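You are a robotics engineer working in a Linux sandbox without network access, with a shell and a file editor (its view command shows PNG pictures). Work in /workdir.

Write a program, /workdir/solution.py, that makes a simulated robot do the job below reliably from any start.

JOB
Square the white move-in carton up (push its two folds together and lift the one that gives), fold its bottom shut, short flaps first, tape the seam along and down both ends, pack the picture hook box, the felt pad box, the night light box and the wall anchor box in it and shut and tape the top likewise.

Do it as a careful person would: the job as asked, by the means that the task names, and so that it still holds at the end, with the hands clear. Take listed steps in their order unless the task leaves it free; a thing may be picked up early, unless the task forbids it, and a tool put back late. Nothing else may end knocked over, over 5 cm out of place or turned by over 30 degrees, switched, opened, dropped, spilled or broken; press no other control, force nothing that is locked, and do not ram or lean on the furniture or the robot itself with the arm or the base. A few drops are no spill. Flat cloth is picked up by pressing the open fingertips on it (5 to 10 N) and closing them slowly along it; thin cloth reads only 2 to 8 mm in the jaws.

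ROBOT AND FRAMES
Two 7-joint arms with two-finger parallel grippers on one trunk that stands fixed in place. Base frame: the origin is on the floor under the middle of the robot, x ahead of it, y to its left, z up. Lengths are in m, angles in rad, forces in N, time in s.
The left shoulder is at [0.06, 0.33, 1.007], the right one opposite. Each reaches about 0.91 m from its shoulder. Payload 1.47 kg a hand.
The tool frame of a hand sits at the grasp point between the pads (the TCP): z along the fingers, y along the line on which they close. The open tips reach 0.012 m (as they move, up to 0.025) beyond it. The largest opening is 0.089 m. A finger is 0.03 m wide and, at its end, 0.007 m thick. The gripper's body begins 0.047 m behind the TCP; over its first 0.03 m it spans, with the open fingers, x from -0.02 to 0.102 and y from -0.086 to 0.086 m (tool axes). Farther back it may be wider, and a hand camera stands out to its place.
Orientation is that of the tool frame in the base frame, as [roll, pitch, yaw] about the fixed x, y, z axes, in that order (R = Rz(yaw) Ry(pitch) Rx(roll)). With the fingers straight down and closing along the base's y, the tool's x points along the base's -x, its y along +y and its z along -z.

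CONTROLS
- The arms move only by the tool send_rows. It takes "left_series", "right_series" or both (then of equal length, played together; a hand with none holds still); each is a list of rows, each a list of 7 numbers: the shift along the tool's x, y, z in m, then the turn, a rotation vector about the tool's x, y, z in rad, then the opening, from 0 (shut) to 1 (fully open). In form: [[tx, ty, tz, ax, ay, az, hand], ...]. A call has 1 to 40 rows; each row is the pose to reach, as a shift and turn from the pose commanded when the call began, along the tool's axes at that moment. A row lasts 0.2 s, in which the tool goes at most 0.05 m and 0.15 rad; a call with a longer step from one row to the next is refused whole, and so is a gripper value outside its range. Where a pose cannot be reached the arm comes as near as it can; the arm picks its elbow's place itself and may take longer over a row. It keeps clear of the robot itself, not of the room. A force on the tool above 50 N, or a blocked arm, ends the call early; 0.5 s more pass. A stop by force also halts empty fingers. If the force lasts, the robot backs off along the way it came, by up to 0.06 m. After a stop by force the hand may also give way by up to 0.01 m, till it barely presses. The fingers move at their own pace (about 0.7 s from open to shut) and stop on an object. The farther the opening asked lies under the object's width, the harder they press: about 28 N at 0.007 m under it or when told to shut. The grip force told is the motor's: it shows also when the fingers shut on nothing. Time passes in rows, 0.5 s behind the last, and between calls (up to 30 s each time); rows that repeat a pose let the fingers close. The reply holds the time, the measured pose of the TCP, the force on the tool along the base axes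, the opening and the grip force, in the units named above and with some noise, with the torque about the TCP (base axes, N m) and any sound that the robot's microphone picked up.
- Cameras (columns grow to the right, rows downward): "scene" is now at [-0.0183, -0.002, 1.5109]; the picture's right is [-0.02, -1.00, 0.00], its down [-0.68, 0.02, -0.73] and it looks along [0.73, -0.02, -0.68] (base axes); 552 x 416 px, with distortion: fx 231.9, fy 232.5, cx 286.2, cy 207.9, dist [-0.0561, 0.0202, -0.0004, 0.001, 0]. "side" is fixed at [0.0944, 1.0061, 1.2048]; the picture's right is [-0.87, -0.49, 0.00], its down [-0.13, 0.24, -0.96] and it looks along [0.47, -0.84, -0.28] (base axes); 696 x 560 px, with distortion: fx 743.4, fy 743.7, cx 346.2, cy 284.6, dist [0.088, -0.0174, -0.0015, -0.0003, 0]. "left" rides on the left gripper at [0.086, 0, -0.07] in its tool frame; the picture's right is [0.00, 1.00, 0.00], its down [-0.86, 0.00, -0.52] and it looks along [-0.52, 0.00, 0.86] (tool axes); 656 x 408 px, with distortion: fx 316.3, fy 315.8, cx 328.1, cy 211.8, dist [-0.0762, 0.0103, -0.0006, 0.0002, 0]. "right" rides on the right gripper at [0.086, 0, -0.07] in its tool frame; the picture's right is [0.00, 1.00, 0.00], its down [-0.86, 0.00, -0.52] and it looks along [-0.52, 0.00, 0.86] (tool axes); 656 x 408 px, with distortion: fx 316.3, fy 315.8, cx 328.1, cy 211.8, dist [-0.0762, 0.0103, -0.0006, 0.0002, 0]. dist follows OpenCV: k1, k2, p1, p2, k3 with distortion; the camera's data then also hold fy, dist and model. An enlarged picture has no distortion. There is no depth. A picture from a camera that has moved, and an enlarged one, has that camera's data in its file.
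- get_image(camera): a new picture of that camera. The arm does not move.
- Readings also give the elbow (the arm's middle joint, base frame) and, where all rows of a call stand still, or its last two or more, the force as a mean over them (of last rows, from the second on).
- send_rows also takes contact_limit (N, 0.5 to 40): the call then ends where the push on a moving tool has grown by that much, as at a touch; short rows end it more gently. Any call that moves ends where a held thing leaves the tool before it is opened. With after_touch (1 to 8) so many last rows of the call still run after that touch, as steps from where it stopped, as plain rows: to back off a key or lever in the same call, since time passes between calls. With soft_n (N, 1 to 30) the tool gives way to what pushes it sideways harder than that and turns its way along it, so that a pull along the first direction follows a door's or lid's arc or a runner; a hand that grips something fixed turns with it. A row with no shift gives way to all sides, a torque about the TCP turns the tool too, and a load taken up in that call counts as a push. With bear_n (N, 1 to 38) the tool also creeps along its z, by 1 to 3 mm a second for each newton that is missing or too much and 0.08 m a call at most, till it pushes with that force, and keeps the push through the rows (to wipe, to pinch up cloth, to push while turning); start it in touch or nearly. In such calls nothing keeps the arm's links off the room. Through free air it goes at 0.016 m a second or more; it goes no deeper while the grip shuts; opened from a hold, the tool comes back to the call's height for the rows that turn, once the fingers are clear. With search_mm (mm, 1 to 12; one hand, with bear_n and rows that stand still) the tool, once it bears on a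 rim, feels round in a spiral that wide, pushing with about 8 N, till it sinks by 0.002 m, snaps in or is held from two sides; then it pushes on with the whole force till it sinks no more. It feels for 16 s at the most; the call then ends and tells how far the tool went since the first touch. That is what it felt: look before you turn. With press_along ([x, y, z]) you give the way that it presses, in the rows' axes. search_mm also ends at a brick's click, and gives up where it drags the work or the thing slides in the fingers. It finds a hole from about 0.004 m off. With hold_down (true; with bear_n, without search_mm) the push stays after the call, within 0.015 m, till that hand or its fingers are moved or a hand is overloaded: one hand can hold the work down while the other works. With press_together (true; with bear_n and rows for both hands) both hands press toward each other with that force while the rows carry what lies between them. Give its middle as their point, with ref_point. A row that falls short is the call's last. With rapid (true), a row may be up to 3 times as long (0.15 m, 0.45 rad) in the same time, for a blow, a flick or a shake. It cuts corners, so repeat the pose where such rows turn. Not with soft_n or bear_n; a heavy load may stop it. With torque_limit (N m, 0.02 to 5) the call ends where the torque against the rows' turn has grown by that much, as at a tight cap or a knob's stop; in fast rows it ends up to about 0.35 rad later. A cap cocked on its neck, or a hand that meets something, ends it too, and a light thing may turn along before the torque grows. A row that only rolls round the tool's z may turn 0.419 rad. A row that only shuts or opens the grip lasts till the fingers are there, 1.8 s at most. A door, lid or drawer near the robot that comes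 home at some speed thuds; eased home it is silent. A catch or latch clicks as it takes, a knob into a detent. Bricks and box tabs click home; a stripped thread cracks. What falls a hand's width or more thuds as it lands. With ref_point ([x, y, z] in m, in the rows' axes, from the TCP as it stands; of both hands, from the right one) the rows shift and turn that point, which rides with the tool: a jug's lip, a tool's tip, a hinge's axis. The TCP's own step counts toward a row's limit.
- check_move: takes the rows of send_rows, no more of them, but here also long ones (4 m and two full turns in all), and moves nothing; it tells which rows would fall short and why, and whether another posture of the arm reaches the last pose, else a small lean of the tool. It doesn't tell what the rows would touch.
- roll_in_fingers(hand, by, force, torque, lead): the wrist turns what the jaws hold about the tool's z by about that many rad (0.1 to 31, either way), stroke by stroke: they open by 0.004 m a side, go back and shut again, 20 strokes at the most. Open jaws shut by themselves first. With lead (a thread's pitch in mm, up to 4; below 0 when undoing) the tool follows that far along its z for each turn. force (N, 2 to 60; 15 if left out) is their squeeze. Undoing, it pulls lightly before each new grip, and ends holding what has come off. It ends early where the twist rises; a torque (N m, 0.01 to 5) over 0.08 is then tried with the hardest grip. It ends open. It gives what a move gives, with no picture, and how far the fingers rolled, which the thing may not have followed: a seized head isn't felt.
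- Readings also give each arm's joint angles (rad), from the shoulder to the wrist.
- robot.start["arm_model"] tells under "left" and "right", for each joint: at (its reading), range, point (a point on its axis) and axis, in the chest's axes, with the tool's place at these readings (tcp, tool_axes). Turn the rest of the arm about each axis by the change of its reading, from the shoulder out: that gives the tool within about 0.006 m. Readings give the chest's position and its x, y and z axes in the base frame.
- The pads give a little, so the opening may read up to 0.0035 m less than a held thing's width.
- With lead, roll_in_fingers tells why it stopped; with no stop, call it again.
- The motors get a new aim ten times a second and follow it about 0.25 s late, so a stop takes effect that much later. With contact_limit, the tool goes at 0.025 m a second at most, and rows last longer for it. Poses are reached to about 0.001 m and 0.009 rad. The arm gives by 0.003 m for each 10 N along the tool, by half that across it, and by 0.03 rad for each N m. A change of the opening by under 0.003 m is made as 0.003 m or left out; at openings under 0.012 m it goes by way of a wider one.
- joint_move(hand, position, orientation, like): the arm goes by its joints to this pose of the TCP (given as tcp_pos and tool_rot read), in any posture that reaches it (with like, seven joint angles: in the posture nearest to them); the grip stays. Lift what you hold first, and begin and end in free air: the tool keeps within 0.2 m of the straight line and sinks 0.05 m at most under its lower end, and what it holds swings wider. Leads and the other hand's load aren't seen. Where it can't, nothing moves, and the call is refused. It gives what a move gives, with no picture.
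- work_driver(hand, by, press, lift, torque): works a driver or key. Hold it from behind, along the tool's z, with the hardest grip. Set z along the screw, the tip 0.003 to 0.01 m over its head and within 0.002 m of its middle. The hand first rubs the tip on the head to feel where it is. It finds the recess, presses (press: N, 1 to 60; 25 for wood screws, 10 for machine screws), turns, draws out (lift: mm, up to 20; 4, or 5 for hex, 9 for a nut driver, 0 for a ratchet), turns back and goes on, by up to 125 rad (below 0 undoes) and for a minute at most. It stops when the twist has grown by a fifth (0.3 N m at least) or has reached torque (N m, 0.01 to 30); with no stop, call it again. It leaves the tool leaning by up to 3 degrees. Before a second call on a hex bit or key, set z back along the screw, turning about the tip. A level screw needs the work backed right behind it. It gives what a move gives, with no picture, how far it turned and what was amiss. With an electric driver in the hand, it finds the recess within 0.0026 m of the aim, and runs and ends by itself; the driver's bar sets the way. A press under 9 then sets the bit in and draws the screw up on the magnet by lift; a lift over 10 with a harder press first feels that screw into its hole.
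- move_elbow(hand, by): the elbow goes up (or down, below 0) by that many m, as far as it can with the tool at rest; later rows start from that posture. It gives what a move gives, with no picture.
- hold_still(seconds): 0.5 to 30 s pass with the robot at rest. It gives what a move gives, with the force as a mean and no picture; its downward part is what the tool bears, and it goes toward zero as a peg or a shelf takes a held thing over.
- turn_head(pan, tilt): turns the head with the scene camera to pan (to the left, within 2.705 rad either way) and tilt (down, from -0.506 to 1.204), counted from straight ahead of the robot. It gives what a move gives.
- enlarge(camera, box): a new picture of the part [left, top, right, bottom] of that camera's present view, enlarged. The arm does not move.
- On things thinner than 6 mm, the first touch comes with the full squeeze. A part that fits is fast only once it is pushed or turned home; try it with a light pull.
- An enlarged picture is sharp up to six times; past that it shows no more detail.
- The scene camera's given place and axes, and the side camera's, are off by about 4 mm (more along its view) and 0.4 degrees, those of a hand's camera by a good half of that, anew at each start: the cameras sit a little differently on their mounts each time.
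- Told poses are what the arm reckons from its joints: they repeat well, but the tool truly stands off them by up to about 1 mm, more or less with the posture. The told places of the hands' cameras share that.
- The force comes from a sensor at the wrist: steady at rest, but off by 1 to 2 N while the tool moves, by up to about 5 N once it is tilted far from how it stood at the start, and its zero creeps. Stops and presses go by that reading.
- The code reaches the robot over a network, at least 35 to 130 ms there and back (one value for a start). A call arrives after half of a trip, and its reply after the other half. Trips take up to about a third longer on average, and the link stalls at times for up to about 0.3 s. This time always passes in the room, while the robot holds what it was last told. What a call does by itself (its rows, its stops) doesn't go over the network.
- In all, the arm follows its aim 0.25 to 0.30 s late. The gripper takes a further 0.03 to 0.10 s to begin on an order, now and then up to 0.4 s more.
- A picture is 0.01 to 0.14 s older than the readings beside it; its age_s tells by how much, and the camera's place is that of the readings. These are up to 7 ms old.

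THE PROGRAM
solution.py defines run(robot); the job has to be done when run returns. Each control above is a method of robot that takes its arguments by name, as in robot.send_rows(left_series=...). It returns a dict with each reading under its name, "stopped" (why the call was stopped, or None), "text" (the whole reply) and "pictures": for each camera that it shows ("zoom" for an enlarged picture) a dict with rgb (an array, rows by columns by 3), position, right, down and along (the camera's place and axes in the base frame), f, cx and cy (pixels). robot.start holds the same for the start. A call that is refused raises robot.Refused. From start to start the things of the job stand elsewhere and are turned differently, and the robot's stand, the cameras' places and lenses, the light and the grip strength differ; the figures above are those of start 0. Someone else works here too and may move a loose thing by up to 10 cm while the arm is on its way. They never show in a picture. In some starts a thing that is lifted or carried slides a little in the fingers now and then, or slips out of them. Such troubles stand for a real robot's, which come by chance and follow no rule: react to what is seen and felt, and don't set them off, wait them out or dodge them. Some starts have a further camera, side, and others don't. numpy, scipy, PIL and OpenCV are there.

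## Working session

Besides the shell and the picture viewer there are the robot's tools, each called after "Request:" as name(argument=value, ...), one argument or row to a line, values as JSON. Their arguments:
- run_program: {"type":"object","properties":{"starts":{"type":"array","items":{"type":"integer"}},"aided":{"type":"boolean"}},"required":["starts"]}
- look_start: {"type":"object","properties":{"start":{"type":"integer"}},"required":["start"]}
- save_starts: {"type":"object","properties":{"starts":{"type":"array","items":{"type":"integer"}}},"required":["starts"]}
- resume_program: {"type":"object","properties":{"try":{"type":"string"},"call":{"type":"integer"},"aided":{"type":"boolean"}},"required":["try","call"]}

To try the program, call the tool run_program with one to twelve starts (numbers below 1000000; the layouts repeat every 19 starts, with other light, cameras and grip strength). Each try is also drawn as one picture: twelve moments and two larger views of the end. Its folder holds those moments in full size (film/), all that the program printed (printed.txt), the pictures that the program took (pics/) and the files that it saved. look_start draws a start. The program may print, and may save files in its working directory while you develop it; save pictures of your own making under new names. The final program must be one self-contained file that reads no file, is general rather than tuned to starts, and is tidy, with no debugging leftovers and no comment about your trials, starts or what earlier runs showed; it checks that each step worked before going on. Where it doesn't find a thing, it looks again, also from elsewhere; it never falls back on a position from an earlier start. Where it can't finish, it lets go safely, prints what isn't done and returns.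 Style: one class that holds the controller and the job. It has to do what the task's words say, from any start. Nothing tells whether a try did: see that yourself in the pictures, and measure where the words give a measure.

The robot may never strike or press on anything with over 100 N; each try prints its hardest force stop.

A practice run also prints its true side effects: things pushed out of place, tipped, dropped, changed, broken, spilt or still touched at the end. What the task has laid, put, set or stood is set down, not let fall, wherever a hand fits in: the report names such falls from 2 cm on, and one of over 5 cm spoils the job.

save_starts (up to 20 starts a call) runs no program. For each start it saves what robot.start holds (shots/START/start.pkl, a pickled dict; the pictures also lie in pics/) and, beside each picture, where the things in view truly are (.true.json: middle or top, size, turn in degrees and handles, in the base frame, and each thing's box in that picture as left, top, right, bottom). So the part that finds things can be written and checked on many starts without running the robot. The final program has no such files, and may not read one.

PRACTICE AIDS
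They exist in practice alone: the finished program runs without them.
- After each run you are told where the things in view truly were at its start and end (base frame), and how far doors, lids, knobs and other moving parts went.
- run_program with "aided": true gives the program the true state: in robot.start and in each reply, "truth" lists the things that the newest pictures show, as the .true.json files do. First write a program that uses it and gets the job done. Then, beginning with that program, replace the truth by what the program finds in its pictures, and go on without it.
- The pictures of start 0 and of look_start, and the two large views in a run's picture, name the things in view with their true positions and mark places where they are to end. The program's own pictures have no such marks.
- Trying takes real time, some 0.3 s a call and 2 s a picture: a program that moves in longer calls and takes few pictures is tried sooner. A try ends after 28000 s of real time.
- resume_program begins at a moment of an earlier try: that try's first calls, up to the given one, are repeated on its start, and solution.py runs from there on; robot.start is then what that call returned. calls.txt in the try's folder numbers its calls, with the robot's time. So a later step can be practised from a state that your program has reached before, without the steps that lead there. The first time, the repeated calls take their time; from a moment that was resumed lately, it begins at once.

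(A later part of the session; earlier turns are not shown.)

```bash
cd /workdir && cat src/c_see.py
```

```text
    # Looking

    def picture(self, control, **arguments):
        picture = dict(next(iter(self.call(control, **arguments)["pictures"].values())))
        return corrected(picture, self.sight_error) if arguments["camera"] == "scene" else picture

    def correct_sight(self, seen, true):
        """Correct the scene camera by a point that it has seen and a hand camera has measured from nearby."""
        def misfit(error):
            camera = corrected(self.overview, error - self.sight_error)
            misses = [(project(camera, spot) - pixel) / 0.35 for pixel, spot in self.sightings]
            return np.hstack([*misses, error / SIGHT_DOUBT])

        self.sightings.append((project(self.overview, seen), true))
        error = least_squares(misfit, self.sight_error).x
        self.overview, self.sight_error = corrected(self.overview, error - self.sight_error), error

    def look_around(self):
        self.overview = self.picture("get_image", camera="scene")
        return self.overview

    def look_at(self, spot, radius):
        """An enlarged picture of the scene camera."""
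        rows, columns = self.overview["rgb"].shape[:2]
        half = self.overview["f"] * radius / ((spot - self.overview["position"]) @ self.overview["along"])
        half = np.minimum([half, half * rows / columns], [columns / 2, rows / 2])
        middle = np.clip(project(self.overview, spot), half, [columns, rows] - half)
        return self.picture("enlarge", camera="scene", box=[int(v) for v in (*(middle - half), *(middle + half))])

    def views(self, hand, spot):
        """Pictures of the table: from the head, first round this spot, and then from a hand held over it."""
        yield self.look_at(spot, 0.4)
        self.park(*HANDS)
        yield self.look_around()
        for half in (LEFT_HALF, RIGHT_HALF):
            yield self.look_at(half, 0.45)
        self.travel({hand: Pose(np.array([0.45, spot[1], 1.1]), leaning(-AHEAD, 45, AHEAD), OPEN)}, 1.06)
        picture = self.picture("get_image", camera=hand)
        self.park(hand)
        yield picture

    def find_flat(self):
        """The flat carton; its yaw points from the fold that stays down to the fold that lifts."""
        def stencil(along, across):
            outside = np.maximum(abs(along) - FLAT[0] / 2, abs(across) - FLAT[1] / 2)
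            return outside < 0, (outside >= 0) & (outside < 0.02)

        for view in self.views("right", (LEFT_HALF + 2 * RIGHT_HALF) / 3):
            masks = colours(plan_view(view, FLAT_TOP))
            rough, score = best_match([masks["white"], masks["blue"]], stencil, 0.26, range(-180, 0, 4))
            if score < 0.7:
                continue
            picture = self.look_at(point(rough, z=FLAT_TOP), 0.32)
            flat, seen = fit_edges(picture, FLAT_EDGES, rough, 0.02, 5)
            if seen < 0.6:
                continue
            grey = picture["rgb"].mean(-1).astype(np.float32)
            slots = []
            for side in (-1, 1):
                strip = lattice(side * (LENGTH - WIDTH) / 2 + np.linspace(-0.008, 0.008, 17),
                                np.r_[-0.115:-0.06:0.005, 0.065:0.12:0.005], FLAT_TOP)
                shade = np.median(sample(grey, project(picture, placed(flat, strip))), axis=1)
                slots.append(shade.min() / shade.max())
            return flat if slots[0] < slots[1] else flat._replace(yaw=flat.yaw + 180)
        raise Trouble("the flat carton is not to be seen")

    def fit_flat(self, guess):
        """The flat carton where it should be, or else wherever it has got to."""
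        picture = self.look_at(point(guess, z=FLAT_TOP), 0.32)
        flat, seen = fit_edges(picture, FLAT_EDGES, guess, 0.025, 6)
        return flat if seen > 0.6 else self.find_flat()

    def look_at_shape(self, place, shape, margin):
        corners = placed(place, np.vstack(seen_edges(self.overview, place, shape)))
        return self.look_at((corners.min(0) + corners.max(0)) / 2, 0.24 + margin)

    def find_shape(self, shapes):
        """Which of these shapes the carton has, and its place: near the last, or wherever it has got to."""
        fits, guess = [], self.carton
        for shift, turn, handicap in ((0.02, 8, 0.0), (0.12, 24, 0.08)):
            picture = self.look_at_shape(guess, list(shapes.values())[len(shapes) // 2], shift)
            for name, shape in shapes.items():
                place, seen = fit_edges(picture, seen_edges(picture, guess, shape), guess, shift, turn)
                fits.append((seen - handicap, name, place))
            seen, name, place = max(fits, key=lambda fit: fit[0])
            if seen > 0.8:
                break
        if seen < 0.58:
            raise Trouble("the carton does not stand as it should")
        self.carton, self.shape = place, shapes[name]
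        return name

    def glimpse(self, shape, shift, turn):
        """The place of the carton while the hands hide a part of it, or None."""
        picture = self.look_at_shape(self.carton, shape, 0.75 * shift)
        place, seen = fit_edges(picture, seen_edges(picture, self.carton, shape), self.carton, shift, turn)
        return place if seen > 0.4 else None

    def stays_put(self):
        place = self.glimpse(self.shape, 0.11, 0)
        return place is not None and apart(place, self.carton) < 0.006

    def find_tube(self):
        """Look at the carton on its side; returns how far its end walls are raised."""
        return self.find_shape({angle: tube(angle) for angle in (2, 15, 30, 45, 60, 72, 82, 90, 98, 106)})

    def find_carton(self, middle, *flaps, shears=(SHEAR,)):
        """Look where the standing carton is now; its upper flaps stand at one of these sets of angles."""
        self.flaps, _ = self.find_shape({(angles, shear): standing(middle, angles, shear)
                                         for angles in flaps for shear in shears})
        return self.carton

    def find_open_tube(self):
        return self.find_carton(ON_FLAPS, ALL_UP, shears=range(-12, 13, 4))

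    def find_box(self, box):
        """A box by the colours of its lid, wherever it lies outside the carton."""
        def stencil(along, across):
            outside = np.maximum(abs(along) - box.length / 2, abs(across) - box.width / 2)
            stripe = across > 0.27 * box.width
            return (outside < 0) & ~stripe, (outside < 0) & stripe, (outside > 0.004) & (outside < 0.016)

        def match(picture):
            masks = colours(plan_view(picture, BOARD + box.height))
            along, across = local(self.carton, MAP)
            label = masks[box.label] & ((abs(along) > LENGTH / 2) | (abs(across) > WIDTH / 2))
            return best_match([label, masks[box.stripe], ~label], stencil, 0.07, range(-180, 180, 6))

        for view in self.views("left", LEFT_HALF):
            rough, score = match(view)
            if score > 0.35:
                picture = self.look_at(point(rough, z=BOARD + box.height), 0.15)
                rough, score = match(picture)
                place, seen = max((self.fit_box(picture, box, rough._replace(yaw=rough.yaw + turn), 0.026)
                                   for turn in (0, 90)), key=lambda fit: fit[1])
                if score > 0.5 and seen > 0.7:
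                    return place
        raise Trouble(f"the {box.name} is not to be seen")

    @staticmethod
    def fit_box(picture, box, guess, shift):
        shapes = [block(box.length, box.width, box.height, foot) for foot in (BOARD, TABLE)]
        return max((fit_edges(picture, seen_edges(picture, guess, shape), guess, shift, 12) for shape in shapes),
                   key=lambda fit: fit[1])

    def find_gun(self):
        """The middle of the gun's roll, and the way that its tip points."""
        def stencil(along, across):
            radius = np.hypot(along, across)
            handle = (abs(along + 0.125) < 0.055) & (abs(across - GUN_GRIP[1]) < 0.012)
            return radius < 0.03, (radius > 0.038) & (radius < 0.052), handle

        for view in self.views("right", RIGHT_HALF):
            masks = colours(plan_view(view, TABLE + 0.05))
            rough, score = best_match([masks["red"], masks["orange"], masks["red"]], stencil, 0.2, range(-180, 180, 6))
            gun = self.fit_gun(rough) if score > 0.6 else None
            if gun:
                return gun
        raise Trouble("the tape gun is not to be seen")

    def fit_gun(self, guess):
        gun, seen = fit_edges(self.look_at(point(guess, -0.05, z=TABLE + 0.04), 0.2), GUN_EDGES, guess, 0.015, 8)
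        return gun if seen > 0.55 else None

    def find_slip(self):
        """How the held gun lies between the pads, by the rim of its red hub in the hand camera's picture."""
        def misfit(slip):
            to_gun = joined(slipped(self.first_hold, *slip), inverse(self.pose("right")))
            eye, ways = to_gun.at + to_gun.axes @ picture["position"], lines @ to_gun.axes.T
            return np.linalg.norm(eye[:2] + ways[:, :2] * (ROLL_TOP - eye[2]) / ways[:, 2:], axis=1) - HUB_RADIUS

        picture = self.picture("get_image", camera="right")
        r, g, b = cv2.split(cv2.blur(np.float32(picture["rgb"]), (5, 5)))
        red = np.uint8((r - b > 12) & (g - b < 0.27 * (r - b)))
        red = cv2.morphologyEx(red, cv2.MORPH_OPEN, np.ones((9, 9), np.uint8))
        blobs, _ = cv2.findContours(red, cv2.RETR_EXTERNAL, cv2.CHAIN_APPROX_NONE)
        rim = max(blobs, key=cv2.contourArea, default=np.zeros((0, 1, 2)))[::4, 0]
        rim = rim[((rim > 0) & (rim + 1 < red.shape[::-1])).all(1)]
        if len(rim) > 30:
            lines = sight_lines(picture, rim)
            fit = least_squares(misfit, np.zeros(3), loss="soft_l1", f_scale=0.0003)
            if np.mean(abs(fit.fun) < 0.001) > 0.6 and abs(fit.x[2]) < 0.008:
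                return fit.x[:2]
        raise Trouble("the tape gun hangs askew in the hand")

    def check_hold(self):
        """Allow for how far the gun has slid and turned between the pads; returns whether that is little."""
        slip = self.find_slip() - self.first_slip
        self.gun_hold = slipped(self.first_hold, *slip)
        return abs(slip[0]) < 0.012 and abs(slip[1]) < 0.15

    def map_table(self, flat=None):
        """Chart the table's front edge and how far each spot lies from anything but the flat carton."""
        view = plan_view(self.look_around(), TABLE)
        masks = colours(view)
        bare = masks["blue"] & ~masks["azure"]
        if flat:
            light = np.where(bare, view[..., 2], 0)[:, abs(MAP[0, :, 1] + 0.15) < 0.4]
            rows = np.percentile(light, 70, axis=1)
            self.table_edge = MAP[np.argmax(rows > 0.75 * np.median(light[light > 0])), 0, 0]
            along, across = local(flat, MAP)
            bare |= (abs(along) < FLAT[0] / 2 + 0.014) & (abs(across) < FLAT[1] / 2 + 0.014)
        taken = ~bare & (MAP[..., 0] > self.table_edge + 0.015)
        taken = cv2.morphologyEx(np.uint8(taken), cv2.MORPH_OPEN, np.ones((8, 8), np.uint8))
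        along, across = local(self.gun, MAP)
        taken[np.hypot(along, across) < 0.056] = 1
        taken[(along > -0.19) & (along < 0.12) & (abs(across - GUN_GRIP[1]) < 0.015)] = 1
        self.clearance = MAP_CELL * (cv2.distanceTransform(1 - taken, cv2.DIST_L2, 5)
                                     - cv2.distanceTransform(taken, cv2.DIST_L2, 5))

    def room(self, points):
        """How far the nearest of each set of points stays from other things."""
        return sample(self.clearance, ((points[..., :2] - MAP_CORNER) / MAP_CELL)[..., ::-1]).min(-1)

    def best_spot(self, wish, yaws, zones, foot, poses, swept=None, butt=None):
        """The place near wish with room in its zones, the table under its foot and its poses in reach.

        The points of swept need room on the way there, and the point butt keeps off the right shoulder.
        """
        grid = lattice(wish.x % 0.01 + np.arange(0.42, 0.76, 0.01), wish.y + np.arange(-0.25, 0.25, 0.01), 0.0)
        grid, best = grid.reshape(-1, 3), (-np.inf, wish)
        for yaw in yaws:
            origin = Place(0.0, 0.0, yaw)
            margins = [self.room(grid[:, None] + placed(origin, zones)),
                       grid[:, 0] + placed(origin, foot)[:, 0].min() - self.table_edge]
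            margins += [spare_reach(hand, shifted(pose, grid)) for hand, pose in poses(origin)]
            for share in (0.25, 0.5, 0.75) if swept is not None else ():
                passing = grid[:, None] * share + placed(between(wish, origin, share), swept)
                margins.append(self.room(passing) + 0.012)
            if butt is not None:
                margins.append(np.linalg.norm(grid + placed(origin, butt) - SHOULDERS["right"], axis=1) - 0.17)
            score = (np.minimum(np.min(margins, axis=0), 0.015) * 30 + np.minimum(margins, 0.03).sum(0)
                     - np.linalg.norm(grid - point(wish), axis=1) - 0.002 * abs(yaw - wish.yaw))
            if score.max() > best[0]:
                best = (score.max(), Place(*grid[score.argmax(), :2], yaw))
        return best[1]
```

```bash
cd /workdir && sed -n '160,345p' src/d_job.py
```

```text
    # Turning it over

    @staticmethod
    def lying(flat, angle=90):
        """The middle of the squared carton, with its yaw from left to right."""
        return Place(*point(flat, (cos(angle) - 1) * WIDTH / 2)[:2], wrap(flat.yaw + 90, 180) - 90)

    @staticmethod
    def clamp(place, span, z, pitch, squeeze=0.0):
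        """The hands on two opposite walls: the left is a pivot, the right's two fingers do the turning."""
        way = heading(place.yaw)
        wrist = UP * cos(pitch) - heading(place.yaw + 90) * sin(pitch)
        pivot, turner = leaning(-way, 28, -way), frame(-way * sin(26) - wrist * cos(26), way)
        middle, half = point(place, z=z), (span + 2 * CARD) / 2 - squeeze
        return {"left": tips_at(middle - way * half + 0.012 * pivot[:, 0], pivot),
                "right": tips_at(middle + way * half + 0.012 * turner[:, 0], turner, 0.06)}

    def roll(self, find, end, span, heights, pitches):
        """Clamp the carton between the hands, lift it, give it a quarter turn and set it down."""
        def play(steps, speed):
            poses = [self.clamp(place, span, z, pitch, squeeze) for place, z, pitch, squeeze in steps]
            self.move({hand: [pose[hand] for pose in poses] for hand in HANDS}, speed)

        def clamped():
            return min(abs(self.force(hand) @ heading(start.yaw)) for hand in HANDS) > 4.0

        (low, high, rest), (first, last) = heights, pitches
        start = self.hover(lambda place: self.clamp(place, span, low + 0.17, np.clip(first, 0, 45), -0.035),
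                           low + 0.19, find)
        astride = self.clamp(start, span, low + 0.1, first, -0.03)
        self.move({hand: [within_reach(hand, astride[hand])] for hand in HANDS})
        play([(start, low, first, -0.025)], FAST)
        self.tare(*HANDS)
        play([(start, low, first, 0.008)], 0.006)
        if not clamped():
            raise Trouble("the carton is not between the hands")
        play([(start, high, first, 0.008)] + [(between(start, end, share), high, first + (last - first) * share, 0.008)
                                              for share in np.linspace(0, 1, 10)[1:]], 0.02)
        if not clamped():
            raise Trouble("the carton has left the hands")
        play([(end, rest + 0.01, last, 0.008)], EASY)
        play([(end, rest, last, 0.008), (end, rest, last, -0.004), (end, rest, last, -0.025)], SLOW)
        above = self.clamp(end, span, rest + 0.17, np.clip(last, 0, 45), -0.04)
        self.move({hand: [shifted(self.aim[hand], 0.03 * UP), within_reach(hand, above[hand])] for hand in HANDS})

    def taping_needs(self, place, middle):
        """The poses of the taping that stretch and fold the arms the most."""
        top = middle + HEIGHT / 2
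        beside = shifted(self.taping(place, 0.144, TABLE + 0.055, 0), 0.11 * heading(place.yaw - 90))
        return [("left", self.holding_strip(place, top)), ("left", self.holding_seam(place, top)), ("right", beside),
                ("right", self.taping(place, 0.138, top - 0.05, 0)),
                ("right", self.taping(place, -0.135, top, NEAR_LEAN))]

    def work_spot(self, middle):
        """Where both hands can shut and tape the carton whose walls have their middle at this height.

        The best place for the taping alone, close to that, is noted as well.
        """
        def needs(place):
            needed = [*self.taping_needs(place, middle), ("left", self.folding_long("left", place, middle, 85)),
                      *self.clamp(place._replace(yaw=place.yaw - 90), WIDTH, middle, -30).items()]
            if middle == UPRIGHT:
                return needed + [("left", self.packing(place, box, *step))
                                 for box in BOXES[:2] for step in ((0.0,), (0.175, 12))]
            return needed + [("left", self.beside_long("left", place, middle)),
                             *((hand, self.folding_short(hand, place, middle, angle))
                               for hand in HANDS for angle in (0, 110))]

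        foot = patch(-LENGTH / 2, LENGTH / 2, -WIDTH / 2, WIDTH / 2)
        hands = (patch(-0.08, 0.08, 0.0, WIDTH / 2 + 0.055) if middle == UPRIGHT
                 else patch(-0.03, 0.03, -WIDTH / 2 - 0.055, WIDTH / 2 + 0.055))
        taping = np.vstack([foot, patch(0.0, LENGTH / 2 + 0.09, -0.03, 0.03)])
        gun = joined(self.taping(Place(0.0, 0.0, 0.0), -0.135, middle + HEIGHT / 2, NEAR_LEAN), inverse(self.gun_hold))
        search = partial(self.best_spot, yaws=range(-22, 3, 4), foot=foot * 0.85, butt=gun.at + gun.axes @ GUN_BUTT)
        spot = search(Place(0.63, -0.15, -14), zones=np.vstack([taping, hands]), poses=needs)
        self.taping_spot = search(spot, zones=taping, poses=partial(self.taping_needs, middle=middle))
        return spot

    @staticmethod
    def pinching(hand, place, middle, depth, gap, angle=0.0):
        """A hand astride the rim of the long flap on its side, which is bent outward by this angle."""
        way, outward = heading(place.yaw), heading(place.yaw + 90) * SIDES[hand]
        flap, skew = UP * cos(angle) + outward * sin(angle), 0.45 if hand == "left" else 0.0
        hinge = point(place, z=middle + HEIGHT / 2) + outward * WIDTH / 2
        return tips_at(hinge + flap * (FLAP - depth), frame(way * skew - flap, way), gap)

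    def stand_up(self):
        """Roll the squared carton onto its top flaps."""
        def find():
            angle = self.find_tube()
            return self.lying(self.carton, angle)

        def poses(place):
            return [*self.clamp(place, LENGTH, ON_FLAPS + 0.035, 30 - first).items(),
                    ("right", self.pinching("right", place, ON_FLAPS, 0.0, 0.0))]

        spot, first = self.work_spot(ON_FLAPS), 60 if self.bottom_near else -30
        zones = np.array([heading(angle) * 0.135 for angle in range(0, 360, 15)])
        foot = patch(-LENGTH / 2, LENGTH / 2, -WIDTH / 2, WIDTH / 2)
        end = self.best_spot(spot._replace(yaw=-80), range(-100, -69, 5), zones, foot, poses)
        self.roll(find, end, LENGTH, (TABLE + (WIDTH + CARD) / 2, 0.902, ON_FLAPS), (first, 30 - first))
        self.carton = end

    def swing_round(self):
        """Take the carton by a flap and slide it round until its seam points at the robot."""
        def pinching(place, depth, gap):
            return self.pinching("right", place, ON_FLAPS, depth, gap)

        spot = self.work_spot(ON_FLAPS)
        for _ in range(3):
            start = self.hover(lambda place: {"right": pinching(place, -0.03, 0.04)}, 1.05, self.find_open_tube)
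            self.go("right", pinching(start, -0.02, 0.04), pinching(start, 0.025, 0.04), speed=EASY)
            if self.grip("right", 0.0) > 0.002:
                self.go("right", *(pinching(between(start, spot, share), 0.025, 0.0)
                                   for share in np.linspace(0, 1, 9)[1:]), speed=0.008, turn=0.05)
                self.carton = spot
            self.grip("right", 0.03)
            self.nudge("right", 0.06 * UP)
            self.park("right")
            self.find_open_tube()
            if apart(self.carton, spot) < 0.02 and abs(self.carton.yaw - spot.yaw) < 5:
                return
        raise Trouble("the carton does not slide round")

    def turn_upright(self):
        """Two quarter turns, by way of standing on an end."""
        def find():
            self.find_shape({self.middle: standing(ON_FLAPS, SHUT) if self.middle == ON_FLAPS else ENDWISE})
            return self.carton._replace(yaw=self.carton.yaw - 90)

        spot = self.work_spot(UPRIGHT)
        for low, high, rest in ((ON_FLAPS, 0.92, ON_END), (ON_END, 0.878, UPRIGHT)):
            if self.middle == low:
                self.roll(find, spot._replace(yaw=spot.yaw - 90), WIDTH, (low, high, rest), (60, -30))
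                self.middle, self.carton = rest, spot

    # Folding the flaps

    @staticmethod
    def on_flap(hinge, outward, angle, radius, off, axes, side=1):
        """Shut fingers on the outer face (side -1: the inner) of a flap that is folded in by this angle."""
        normal = (outward * cos(angle) + UP * sin(angle)) * side
        return touching(hinge + radius * (UP * cos(angle) - outward * sin(angle)) + normal * (CARD / 2 + off),
                        normal, axes)

    def folding_short(self, hand, place, middle, angle, radius=0.05, off=0.0):
        """The right hand takes the far short flap, the left hand the near one."""
        sign, leans = (1, [-0.25, 0.03, 0.03]) if hand == "right" else (-1, [0.35, 0.35, 0.1])
        lean = np.interp(angle, [20, 80, 150], leans)
        outward = heading(place.yaw) * sign
        axes = frame(-UP - outward * lean + heading(place.yaw + 90) * sign * 0.13, outward)
        hinge = point(place, sign * LENGTH / 2, 0.0, middle + SHORT_HINGE)
        return self.on_flap(hinge, outward, angle, radius, off, axes)

    def folding_long(self, hand, place, middle, angle, radius=0.05, off=0.0, along=0.0):
        lean, back = (26.5, 0.4) if hand == "left" else (np.clip(12 - angle, 26.5, 45), 0.0)
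        outward = heading(place.yaw + 90) * SIDES[hand]
        hinge = point(place, along, SIDES[hand] * WIDTH / 2, middle + HEIGHT / 2)
        axes = frame(-UP * cos(lean) - outward * sin(lean) + back * heading(place.yaw), outward)
        return self.on_flap(hinge, outward, angle, radius, off, axes)

    def beside_long(self, hand, place, middle, height=0.0):
        """A hand outside the long flap on its side, however far that is spread."""
        step = (0, 0.03, 0.075) if middle == ON_FLAPS else (SPREAD[hand], 0.1 if hand == "right" else 0.07, 0.01)
        return shifted(self.folding_long(hand, place, middle, *step), height * UP)

    @staticmethod
    def holding_short(place, along, z, gap=OPEN):
        """The right hand with its fingertips in line with the seam, out of the left long flap's way."""
        outward = heading(place.yaw - 90)
        return touching(point(place, along, -0.038, z), UP, leaning(outward, 12, outward), gap)

    @staticmethod
    def holding_seam(place, z):
        """Open jaws with a fingertip on each long flap, near the end where the tape comes last."""
        way = heading(place.yaw)
        return touching(point(place, -0.05, 0.0, z), UP, leaning(-way, 28, way), 0.06)

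    @staticmethod
    def holding_strip(place, z):
        """Shut fingers on the left long flap, out of the gun's way."""
        return touching(point(place, -0.02, 0.058, z), UP, leaning(heading(place.yaw + 90), 35, heading(place.yaw)))

    def fold_short_flaps(self):
        """Bend the bottom's short flaps in turn; the idle hand keeps the carton from sliding."""
```

```bash
cd /workdir && sed -n '345,800p' src/d_job.py
```

```text
        """Bend the bottom's short flaps in turn; the idle hand keeps the carton from sliding."""
        def poses(hand, *steps):
            return [self.folding_short(hand, self.carton, ON_FLAPS, *step) for step in steps]

        self.hover(lambda place: {hand: self.folding_short(hand, place, ON_FLAPS, 0, 0.11, 0.014) for hand in HANDS},
                   ON_FLAPS + 0.18, lambda: self.find_carton(ON_FLAPS, ALL_UP, LONG_UP, shears=(-8, -4, 0, 4, 8)))
        for hand, idle in (HANDS[::-1], HANDS):
            self.move({hand: poses(hand, (0, 0.055, 0.014)), idle: poses(idle, (0, -0.008, 0.014))}, 0.02)
            self.tare(hand)
            self.move({hand: poses(hand, (0, 0.055)), idle: poses(idle, (0, -0.008))}, SLOW)
            self.go(hand, *poses(hand, *((angle, 0.052) for angle in np.linspace(10, 110, 11))), speed=0.008)
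            self.dwell(hand, 6)
            self.go(hand, *poses(hand, *((angle,) for angle in np.linspace(110, 45, 5)), (25, 0.06, 0.01)), speed=EASY)
            self.move({hand: poses(hand, (0, 0.055, 0.014)), idle: poses(idle, (0, -0.008, 0.014))}, 0.02)
        self.move({hand: [within_reach(hand, poses(hand, (0, 0.11, 0.014))[0])] for hand in HANDS})

    def dwell(self, hand, seconds):
        """Hold a flap bent, so that its crease sets, and feel that it pushes back."""
        self.wait(seconds)
        if np.linalg.norm(self.force(hand)) < 1.0:
            raise Trouble("a flap has slipped from under the finger")

    def crease_short_flaps(self):
        """Press both short flaps so far into the empty carton that they spring back no higher than its rim."""
        def play(steps, speed):
            self.move({hand: [self.folding_short(hand, self.carton, ON_FLAPS, *step) for step in steps]
                       for hand in HANDS}, speed)

        self.hover(lambda place: {hand: self.folding_short(hand, place, ON_FLAPS, 0, 0.11, 0.014) for hand in HANDS},
                   ON_FLAPS + 0.16, lambda: self.find_carton(ON_FLAPS, LONG_UP))
        play([(20, 0.1), (50, 0.052)], 0.02)
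        play([(angle, 0.052) for angle in np.linspace(60, 156, 10)], 0.008)
        self.wait(10)
        play([(angle,) for angle in np.linspace(156, 70, 6)] + [(20, 0.1)], EASY)

    def pin_short_flaps(self):
        """Fold the top's near flap, then the far one with jaws so wide that they end up holding both down."""
        def near(place, angle, radius=0.046, off=0.0):
            outward = -heading(place.yaw)
            hinge = point(place, -LENGTH / 2, 0.028, UPRIGHT + SHORT_HINGE)
            axes = leaning(outward, np.interp(angle, [0, 65], [18, 38]), outward)
            return self.on_flap(hinge, outward, angle, radius, off, axes)

        def far(angle, radius=0.064, off=0.0):
            off += CARD / 2
            return self.holding_short(place, (LENGTH - OPEN) / 2 - radius * sin(angle) + off * cos(angle),
                                      UPRIGHT + SHORT_HINGE + radius * cos(angle) + off * sin(angle))

        stack = FLOOR + BOXES[0].height + BOXES[2].height
        place = self.hover(lambda place: {"left": shifted(near(place, 0, 0.11, 0.03), 0.06 * heading(place.yaw + 90)),
                                          "right": self.holding_short(place, 0.05, UPRIGHT + 0.17, 0.0)},
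                           UPRIGHT + 0.2, lambda: self.find_carton(UPRIGHT, SHORT_UP, *SHORT_SPRUNG))
        self.tare(*HANDS)
        if self.flaps[1] == 0:
            self.go("right", self.holding_short(place, 0.05, stack + 0.015, 0.0), speed=0.025)
            self.go("right", self.holding_short(place, 0.05, stack + 0.002, 0.0), speed=SLOW)
            self.hold_down("right", 10.0, 0.0004)
        self.go("left", near(place, 0, 0.055, 0.02), speed=0.02)
        self.go("left", *(near(place, angle) for angle in range(0, 101, 10)), speed=0.008)
        self.dwell("left", 0.5)
        self.press("left", -UP, 11.0, 0.018)
        self.go("right", self.holding_short(place, 0.05, UPRIGHT + 0.17, 0.0), speed=0.03)
        place = self.carton = self.glimpse(standing(UPRIGHT, FAR_UP), 0.03, 7) or place     # The push slides it.
        self.go("right", far(0, 0.11, 0.02), speed=0.03)
        self.grip("right", OPEN)
        self.tare("right")
        self.go("right", far(0, 0.064, 0.02), speed=EASY)
        if self.force("right") @ UP < -3.0:
            raise Trouble("a finger has landed on the far flap's rim")
        self.go("right", *(far(angle) for angle in range(0, 97, 8)), speed=0.008)
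        self.dwell("right", 0.5)
        self.hold_down("right", 13.0, 0.0006, 0.035)
        self.go("left", near(place, 70, 0.046, 0.02), near(place, 0, 0.11, 0.03), speed=0.02)
        outside = shifted(self.beside_long("left", place, UPRIGHT, 0.11), 0.1 * heading(place.yaw + 150))
        self.travel({"left": outside}, 1.0)
        self.go("left", self.beside_long("left", place, UPRIGHT, 0.08))

    def fold_long_flap(self, hand, along):
        def poses(*angles):
            return [self.folding_long(hand, self.carton, self.middle, angle, radius, 0.0, along)
                    for angle, radius in zip(angles, np.interp(angles, [0, 45], [0.062, 0.048]))]

        self.go(hand, self.beside_long(hand, self.carton, self.middle))
        self.tare(hand)
        self.go(hand, *poses(*range(SPREAD[hand], 0, 10) if self.middle == UPRIGHT else (), 0), speed=EASY)
        for angles in ((10, 20), (30, 40), (55, 70, 85, 95)):
            self.go(hand, *poses(*angles), speed=0.008)
            if np.linalg.norm(self.force(hand)) > 22:
                raise Trouble("a long flap catches on the short ones")

    def fold_long_flaps(self):
        """Fold the long flaps over the short ones and end with the left hand on both."""
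        middle, top = self.middle, self.middle + HEIGHT / 2 + CARD / 2
        if middle == UPRIGHT and not self.top_folded:
            self.pin_short_flaps()
        else:
            self.hover(lambda place: {hand: self.beside_long(hand, place, middle, 0.11) for hand in HANDS},
                       middle + 0.18, lambda: self.find_carton(middle, LONG_UP, AJAR, SHUT))
        place = self.carton
        if middle == ON_FLAPS:
            self.go("right", self.folding_long("right", place, middle, 0, -0.008, 0.03))
            self.go("right", self.folding_long("right", place, middle, 0, -0.008), speed=0.008)
        self.fold_long_flap("left", 0.0)
        self.hold_down("left", 18.0)
        if middle == UPRIGHT:
            self.top_folded = True
            self.nudge("right", 0.1 * UP, 0.02)
            self.go("right", self.beside_long("right", place, middle, 0.12))
        self.fold_long_flap("right", 0.05)
        self.go("left", self.folding_long("left", place, middle, 50, 0.06, 0.04), speed=EASY)
        self.travel({"left": self.holding_seam(place, top + 0.075)}, top + 0.1)
        self.tare("left")
        self.go("left", self.holding_seam(place, top + 0.003), speed=0.008)
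        self.hold_down("left", 12.0)
        self.go("right", self.folding_long("right", place, middle, 60, 0.05, 0.05, 0.05),
                self.beside_long("right", place, middle, 0.13))
        self.hold_down("left", 16.0)

    # Packing

    def spread_long_flaps(self):
        """Bend the long flaps outward so that a hand fits in; each holds the carton down for the other."""
        def pinch(depth, gap, angle=0.0):
            return self.pinching("left", self.carton, UPRIGHT, depth, gap, angle)

        def push(angle, radius=0.052, off=0.0):
            outward = heading(self.carton.yaw - 90)
            hinge = point(self.carton, 0.0, -WIDTH / 2, UPRIGHT + HEIGHT / 2)
            return self.on_flap(hinge, outward, -angle, radius, off, leaning(outward, 5 + angle / 8, outward), side=-1)

        self.hover(lambda place: {"left": within_reach("left", pinch(-0.03, 0.04)),
                                  "right": shifted(push(0, 0.12), heading(place.yaw - 90) * 0.1)},
                   0.98, lambda: self.find_carton(UPRIGHT, ALL_UP, SHORT_UP))
        self.go("left", pinch(-0.02, 0.04), pinch(0.035, 0.04), speed=EASY)
        if self.grip("left", 0.0) < 0.002:
            raise Trouble("the left long flap is not in the jaws")
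        self.go("right", push(0, 0.11, 0.012), push(0, 0.055, 0.012), speed=0.02)
        self.tare("right")
        self.go("right", *(push(angle) for angle in np.linspace(0, 112, 13)), speed=0.008)
        self.go("left", *(pinch(0.035, 0.0, angle) for angle in range(10, 61, 10)), speed=EASY, turn=0.07)
        self.dwell("right", 5)
        self.go("left", *(pinch(0.035, 0.0, angle) for angle in (45, 30, 18)), speed=EASY, turn=0.07)
        self.go("right", *(push(angle) for angle in range(100, 39, -15)), push(30, 0.06, 0.01), push(20, 0.11),
                speed=EASY)
        self.grip("left", 0.03)
        self.go("left", pinch(-0.03, 0.03, 18), speed=0.02)
        self.park(*HANDS, height=0.98)

    @staticmethod
    def box_hold(box, turn=0, pitch=BOX_PITCH):
        """The hand on a box, seen from the middle of its underside; turned by 90, it takes the ends."""
        span = box.length if turn % 180 else box.width
        return touching(UP * max(0.003, box.height - 0.026), UP, leaning(-heading(turn), pitch, heading(turn)), span)

    def packing(self, place, box, height, lean=None):
        """The left hand with a box so high above its place in the carton, as it rests on its near edge."""
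        index = BOXES.index(box)
        along, least = STACKS[index % 2]
        lean = max(least, lean or 0)
        axes = frame(UP * cos(lean) - heading(place.yaw) * sin(lean), heading(place.yaw - 90))
        edge = point(place, along, -0.02, FLOOR + sum(under.height for under in BOXES[index % 2:index:2]) + height)
        return joined(Pose(edge + axes[:, 1] * box.width / 2, axes), self.box_hold(box))._replace(gap=None)

    def choose_hold(self, box, place):
        """The hand, turn and pitch to take a box with: those for packing if there is reach and room."""
        def spare(choice):
            pose = joined(lying_pose(place, BOARD), self.box_hold(box, *choice[1:]))
            return min(spare_reach(choice[0], pose), spare_room(self.carton, pose))

        for hands, turns, pitch in ((["left"], (0, 180), BOX_PITCH), (HANDS, (0, 180), 35),
                                    (HANDS, (0, 90, 180, 270), 35), (HANDS, (0, 90, 180, 270), 50)):
            best = max(((hand, turn, pitch) for hand in hands for turn in turns), key=spare)
            if spare(best) > 0.008:
                return best
        raise Trouble(f"the {box.name} lies out of reach")

    def take_box(self, box):
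        """Find a box, look again from above, grip it and lift it; returns the hand and its pitch."""
        for _ in range(4):
            guess = place = self.find_box(box)
            hand, turn, pitch = self.choose_hold(box, place)
            hold = self.box_hold(box, turn, pitch)
            wide = hold._replace(gap=min(OPEN, hold.gap + 0.024))

            def above(height):
                pose = joined(lying_pose(place, BOARD), wide)
                return within_reach(hand, shifted(pose, height * unit(UP - pose.axes[:, 2])))

            self.travel({hand: above(0.12)}, 0.98)
            place, seen = self.fit_box(self.picture("get_image", camera=hand), box, guess, 0.018)
            if seen > 0.75:
                self.go(hand, above(0.04))
                self.tare(hand)
                if not self.touch(hand, above(0.0).at - self.aim[hand].at, 4.0):
                    if abs(self.grip(hand, hold.gap - 0.005) - hold.gap) < 0.004:
                        self.held[hand], self.box_grip, self.last_box = box, hold, box
                        self.correct_sight(point(guess, z=BOARD + box.height), point(place, z=BOARD + box.height))
                        self.go(hand, *(above(height)._replace(gap=None) for height in (0.04, 0.12)), speed=0.02)
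                        return hand, pitch
                self.grip(hand, wide.gap)
                self.go(hand, above(0.12))
            self.park(hand, height=0.98)
        raise Trouble(f"the {box.name} is not to be had")

    def set_down(self, hand, pose):
        """Lower the box that a hand holds until it rests, at about this pose, and open the jaws a little."""
        self.tare(hand)
        rests = (self.send(self.rows({hand: [shifted(pose, 0.012 * UP)]}, 0.005, 0.05), contact_limit=5.0)
                 or self.touch(hand, -0.035 * UP))
        if not rests or self.pose(hand).at[2] > pose.at[2] + 0.024:      # It may have slid down in the jaws.
            raise Trouble(f"the {self.held[hand].name} does not come to rest where it should")
        self.held[hand] = None
        self.grip(hand, min(OPEN, self.pose(hand).gap + 0.0095))

    def put_aside(self, hand):
        """Put the box that a hand holds on a free spot from where the left hand can pack it."""
        def poses(place):
            return [(hand, joined(lying_pose(place, TABLE), self.box_grip)),
                    ("left", joined(lying_pose(place, TABLE), self.box_hold(self.held[hand])))]

        zones = patch(-0.07, 0.07, -0.07, 0.07)
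        spot = self.best_spot(Place(0.55, 0.15, -20), range(-80, 41, 20), zones, zones, poses)
        goal = poses(spot)[0][1]._replace(gap=None)
        self.travel({hand: shifted(goal, 0.06 * UP)}, 0.98)
        self.set_down(hand, goal)
        self.last_box = None
        self.nudge(hand, 0.08 * UP)
        self.park(hand, height=0.98)

    def pack(self, box):
        for _ in range(3):
            self.find_carton(UPRIGHT, SHORT_UP)
            if box == self.last_box and self.lies_inside(box):
                return
            self.map_table()
            hand, pitch = self.take_box(box)
            if pitch == BOX_PITCH:
                break
            self.put_aside(hand)
        else:
            raise Trouble(f"the {box.name} stays out of reach")
        self.go("left", within_reach("left", shifted(self.aim["left"], (0.99 - self.aim["left"].at[2]) * UP)))
        place = self.hover(lambda place: {"left": self.packing(place, box, 0.2, 15)}, 0.99,
                           lambda: self.find_carton(UPRIGHT, SHORT_UP))
        above, inside = (within_reach("left", self.packing(place, box, *step), 0.003) for step in ((0.175, 12), (0.0,)))
        self.go("left", above)
        self.set_down("left", inside)
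        self.nudge("left", 0.04 * UP)
        self.go("left", above, speed=0.025)
        if not self.lies_inside(box):
            raise Trouble(f"the {box.name} does not lie in the carton")

    def lies_inside(self, box):
        """Whether the left hand's camera sees the colour of this box within the carton's walls."""
        self.travel({"left": self.packing(self.carton, box, 0.2, 15)}, 0.99)
        picture = self.picture("get_image", camera="left")
        self.park("left", height=0.99)
        inside = lattice(np.arange(-0.1, 0.1, 0.003), np.arange(-0.065, 0.065, 0.003), FLOOR + 0.05)
        shown = colours(sample(picture["rgb"], project(picture, placed(self.carton, inside))))[box.label]
        return shown.sum() * 0.003 ** 2 > 0.15 * box.length * box.width

    # Taping

    def gripping_gun(self, gun, height, gap, tilt=0.0, pitch=0.0):
        turn = Rotation.from_euler("xy", [tilt, pitch], degrees=True).as_matrix()
        tilted = Pose(GUN_RIM - turn @ GUN_RIM + height * UP, turn)
        return joined(joined(lying_pose(gun), tilted), self.gun_hold)._replace(gap=gap)

    def taping(self, place, along, z, lean):
        """The hand that has the gun's roller here, with the handle leaning toward the near end."""
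        axes = frame(heading(place.yaw - 90), heading(place.yaw) * sin(lean) - UP * cos(lean))
        return joined(Pose(point(place, along, 0.0, z) - axes @ ROLLER, axes), self.gun_hold)

    def take_gun(self):
        for _ in range(3):
            above = joined(lying_pose(self.gun, 0.13), on_gun(20))._replace(gap=0.06)
            self.travel({"right": above}, 1.03)
            gun, seen = fit_edges(self.picture("get_image", camera="right"), GUN_EDGES, self.gun, 0.02, 6)
            if seen > 0.5:
                self.gun_hold = self.first_hold = upright_hold(gun)
                self.go("right", self.gripping_gun(gun, 0.035, 0.06))
                self.tare("right")
                if not self.touch("right", -0.035 * UP, 4.0) and abs(self.grip("right", 0.0) - 0.023) < 0.005:
                    if not self.gun_home:
                        self.correct_sight(point(self.gun, z=ROLL_TOP), point(gun, z=ROLL_TOP))
                    self.gun, self.gun_home, self.first_slip = gun, self.gun_home or gun, self.find_slip()
                    self.held["right"] = GUN
                    return
                self.grip("right", 0.06)
                self.go("right", within_reach("right", above))
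            self.park("right")
            self.gun = self.find_gun()
        raise Trouble("the tape gun is not to be had")

    def gun_way(self, place, along, height):
        """The gun's way on the table from a place, and on through the air till it hangs beside the carton.

        It is tilted on the table first: lifted level, it would sag in the jaws.
        """
        nearer = Place(min(place.x, 0.67), max(place.y, -0.55), -35.0)
        beside = Place(*point(self.carton, along - GUN_RIM[0], -0.08 - GUN_RIM[1])[:2], self.carton.yaw)
        low = [self.gripping_gun(between(place, nearer, share), 0.001 * (share > 0), 0.0, tilt)
               for share, tilt in ((0.0, 0), (0.1, 0), (0.7, 0), (0.8, 15), (0.9, 30), (1.0, 45))]
        high = [self.gripping_gun(between(nearer, beside, share), height * min(1.0, 3 * share), 0.0,
                                  min(90, 45 + 75 * share), 90 * share) for share in np.linspace(0, 1, 7)[1:]]
        return low, high

    def put_gun_back(self):
        if self.held["right"] != GUN:
            return
        low, high = self.gun_way(self.gun_home, 0.05, self.middle + 0.11 - TABLE)
        self.go("right", *high[::-1], shifted(low[-1], 0.02 * UP), speed=0.03, turn=0.09)
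        self.held["right"] = None
        self.go("right", *low[::-1], speed=EASY, turn=0.07)
        self.grip("right", 0.06)
        self.go("right", within_reach("right", shifted(self.aim["right"], 0.12 * UP)))
        self.gun = self.gun_home

    def lay_tape(self):
        """Roll the tape up the far wall, along the seam and down the near wall, and cut it.

        Returns the stretches on which no tape was heard to unroll.
        """
        place, way, missed = self.carton, heading(self.carton.yaw), []
        top, end = self.middle + HEIGHT / 2 + CARD / 2, (LENGTH + CARD) / 2 + ROLLER_RADIUS
        foot = top - TAPE_ENDS[self.middle]

        def roll(*steps):
            self.go("right", *(self.taping(place, *step) for step in steps), speed=0.006, turn=0.05)

        def bear(direction, give, least=5.5):
            """Press the roller on; returns where it is aimed for that, along the seam and in height."""
            if not (3.2 < self.force("right") @ direction < 8.0 or self.press("right", direction, 4.0, 0.035, give)):
                raise Trouble("the gun's roller does not meet the carton")
            for _ in range(3):      # A push across the handle pries the jaws, so the force may level off.
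                if self.force("right") @ direction < least:
                    self.nudge("right", direction * 2.5 * give, SLOW)
            gun = joined(self.aim["right"], inverse(self.gun_hold))
            aimed = gun.at + gun.axes @ ROLLER
            return local(place, aimed)[0], aimed[2]

        def listen(stretch):
            if "rip" not in self.sounds:
                missed.append(stretch)
            self.sounds = self.sounds.replace("rip", "")

        def carry(*poses):
            self.go("right", *poses, speed=0.025, turn=0.09)
            if not self.check_hold():
                raise Trouble("the tape gun has slid too far in the hand")

        low, high = self.gun_way(self.gun, end + 0.02, 0.055)
        carry(*low, *high)
        self.hold_down("left", 16.0)
        carry(self.taping(place, end + 0.014, foot, 0))
        roll((end + 0.01, foot, 0))
        self.tare("right")
        self.sounds = ""
        for height, least in (((foot + top) / 2, 5.5), (top, 4.2)):
            far, _ = bear(-way, 0.0012, least)
            roll((far, height, 0))
        listen("far wall")
        clear = top + ROLLER_RADIUS + 0.006
        roll((far + 0.004, top + 0.007, 0), (far, clear, 0), (far - 0.012, clear, 0))
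        for along in (0.08, 0.03):
            _, height = bear(-UP, 0.0005)
            roll((along, height, 0))
        listen("seam")
        self.go("left", shifted(self.aim["left"], 0.03 * UP)._replace(gap=0.07), speed=EASY)
        self.go("left", self.holding_strip(place, top + 0.03))
        self.tare("left")
        self.go("left", self.holding_strip(place, top), speed=0.008)
        self.hold_down("left", 16.0)
        self.check_hold()
        near = -end - 0.006
        steep = max(range(NEAR_LEAN, 54, -2),
                    key=lambda lean: min(0.01, spare_reach("right", self.taping(place, near, top, lean))))
        roll((0.025, height, 0), (-0.02, height, 15), (-0.075, height - 0.002, steep))
        _, height = bear(-UP, 0.001)
        roll((near + 0.02, height, steep))
        listen("seam")
        roll((near + 0.008, top + 0.009, steep), (near, top + 0.004, steep), (near, top - 0.006, steep))
        for height, least in zip(np.linspace(top - 0.016, foot, 4), (5.5, 5.0, 4.5, 4.5)):
            near, _ = bear(way, 0.0008, least)
            roll((near, height, steep))
        listen("near wall")
        self.sounds = ""
        for lean in (50, 46, 43, 40, 37):
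            if "snap" not in self.sounds:
                roll((near, foot + 0.008, lean))
        roll((near - 0.025, foot, 50))
        if "snap" not in self.sounds:
            raise Trouble("the tape is not cut")
        self.move({"right": [self.taping(place, near - 0.025, top + 0.04, 40)],
                   "left": [within_reach("left", self.holding_strip(place, top + 0.1))]}, 0.02)
        self.park("left")
        return missed

    def check_tape(self):
        """Look whether tape lies along the whole seam and down the near wall."""
        place, top = self.find_carton(self.middle, SHUT), self.middle + HEIGHT / 2 + CARD
        seam = [point(place, along, 0.0, top) for along in np.linspace(-0.1, 0.1, 11)]
        wall = [point(place, -LENGTH / 2 - CARD, 0.0, top - drop) for drop in (0.018, 0.028, 0.038)]
        picture = self.look_at(point(place, z=self.middle), 0.2)
        for name, spots in (("along the seam", seam), ("down the near wall", wall)):
            if colours(sample(picture["rgb"], project(picture, spots)))["orange"].mean() < 0.9:
                raise Trouble(f"the tape does not lie all {name}")

    def bring_in_reach(self):
        """Look at the shut carton; the hand that holds it slides it if the gun would not get round both its ends."""
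        for slides_left in (2, 1, 0):
            place = self.carton = self.glimpse(standing(self.middle, SHUT), 0.02, 7) or self.carton
            if not slides_left or min(spare_reach(*need) for need in self.taping_needs(place, self.middle)) > 0.009:
                return
            hold = joined(inverse(lying_pose(place)), self.aim["left"])
            self.go("left", *(joined(lying_pose(between(place, self.taping_spot, share)), hold)
                              for share in np.linspace(0, 1, 5)[1:]), speed=SLOW, turn=0.03)
            self.carton = self.taping_spot

    def seal(self):
        self.fold_long_flaps()
        self.take_gun()
        self.bring_in_reach()
        missed = self.lay_tape()
        self.attempt(self.put_gun_back)
        self.park("right")
        if missed:
            raise Trouble(f"no tape has come off on the {missed[0]}")
        self.check_tape()
```

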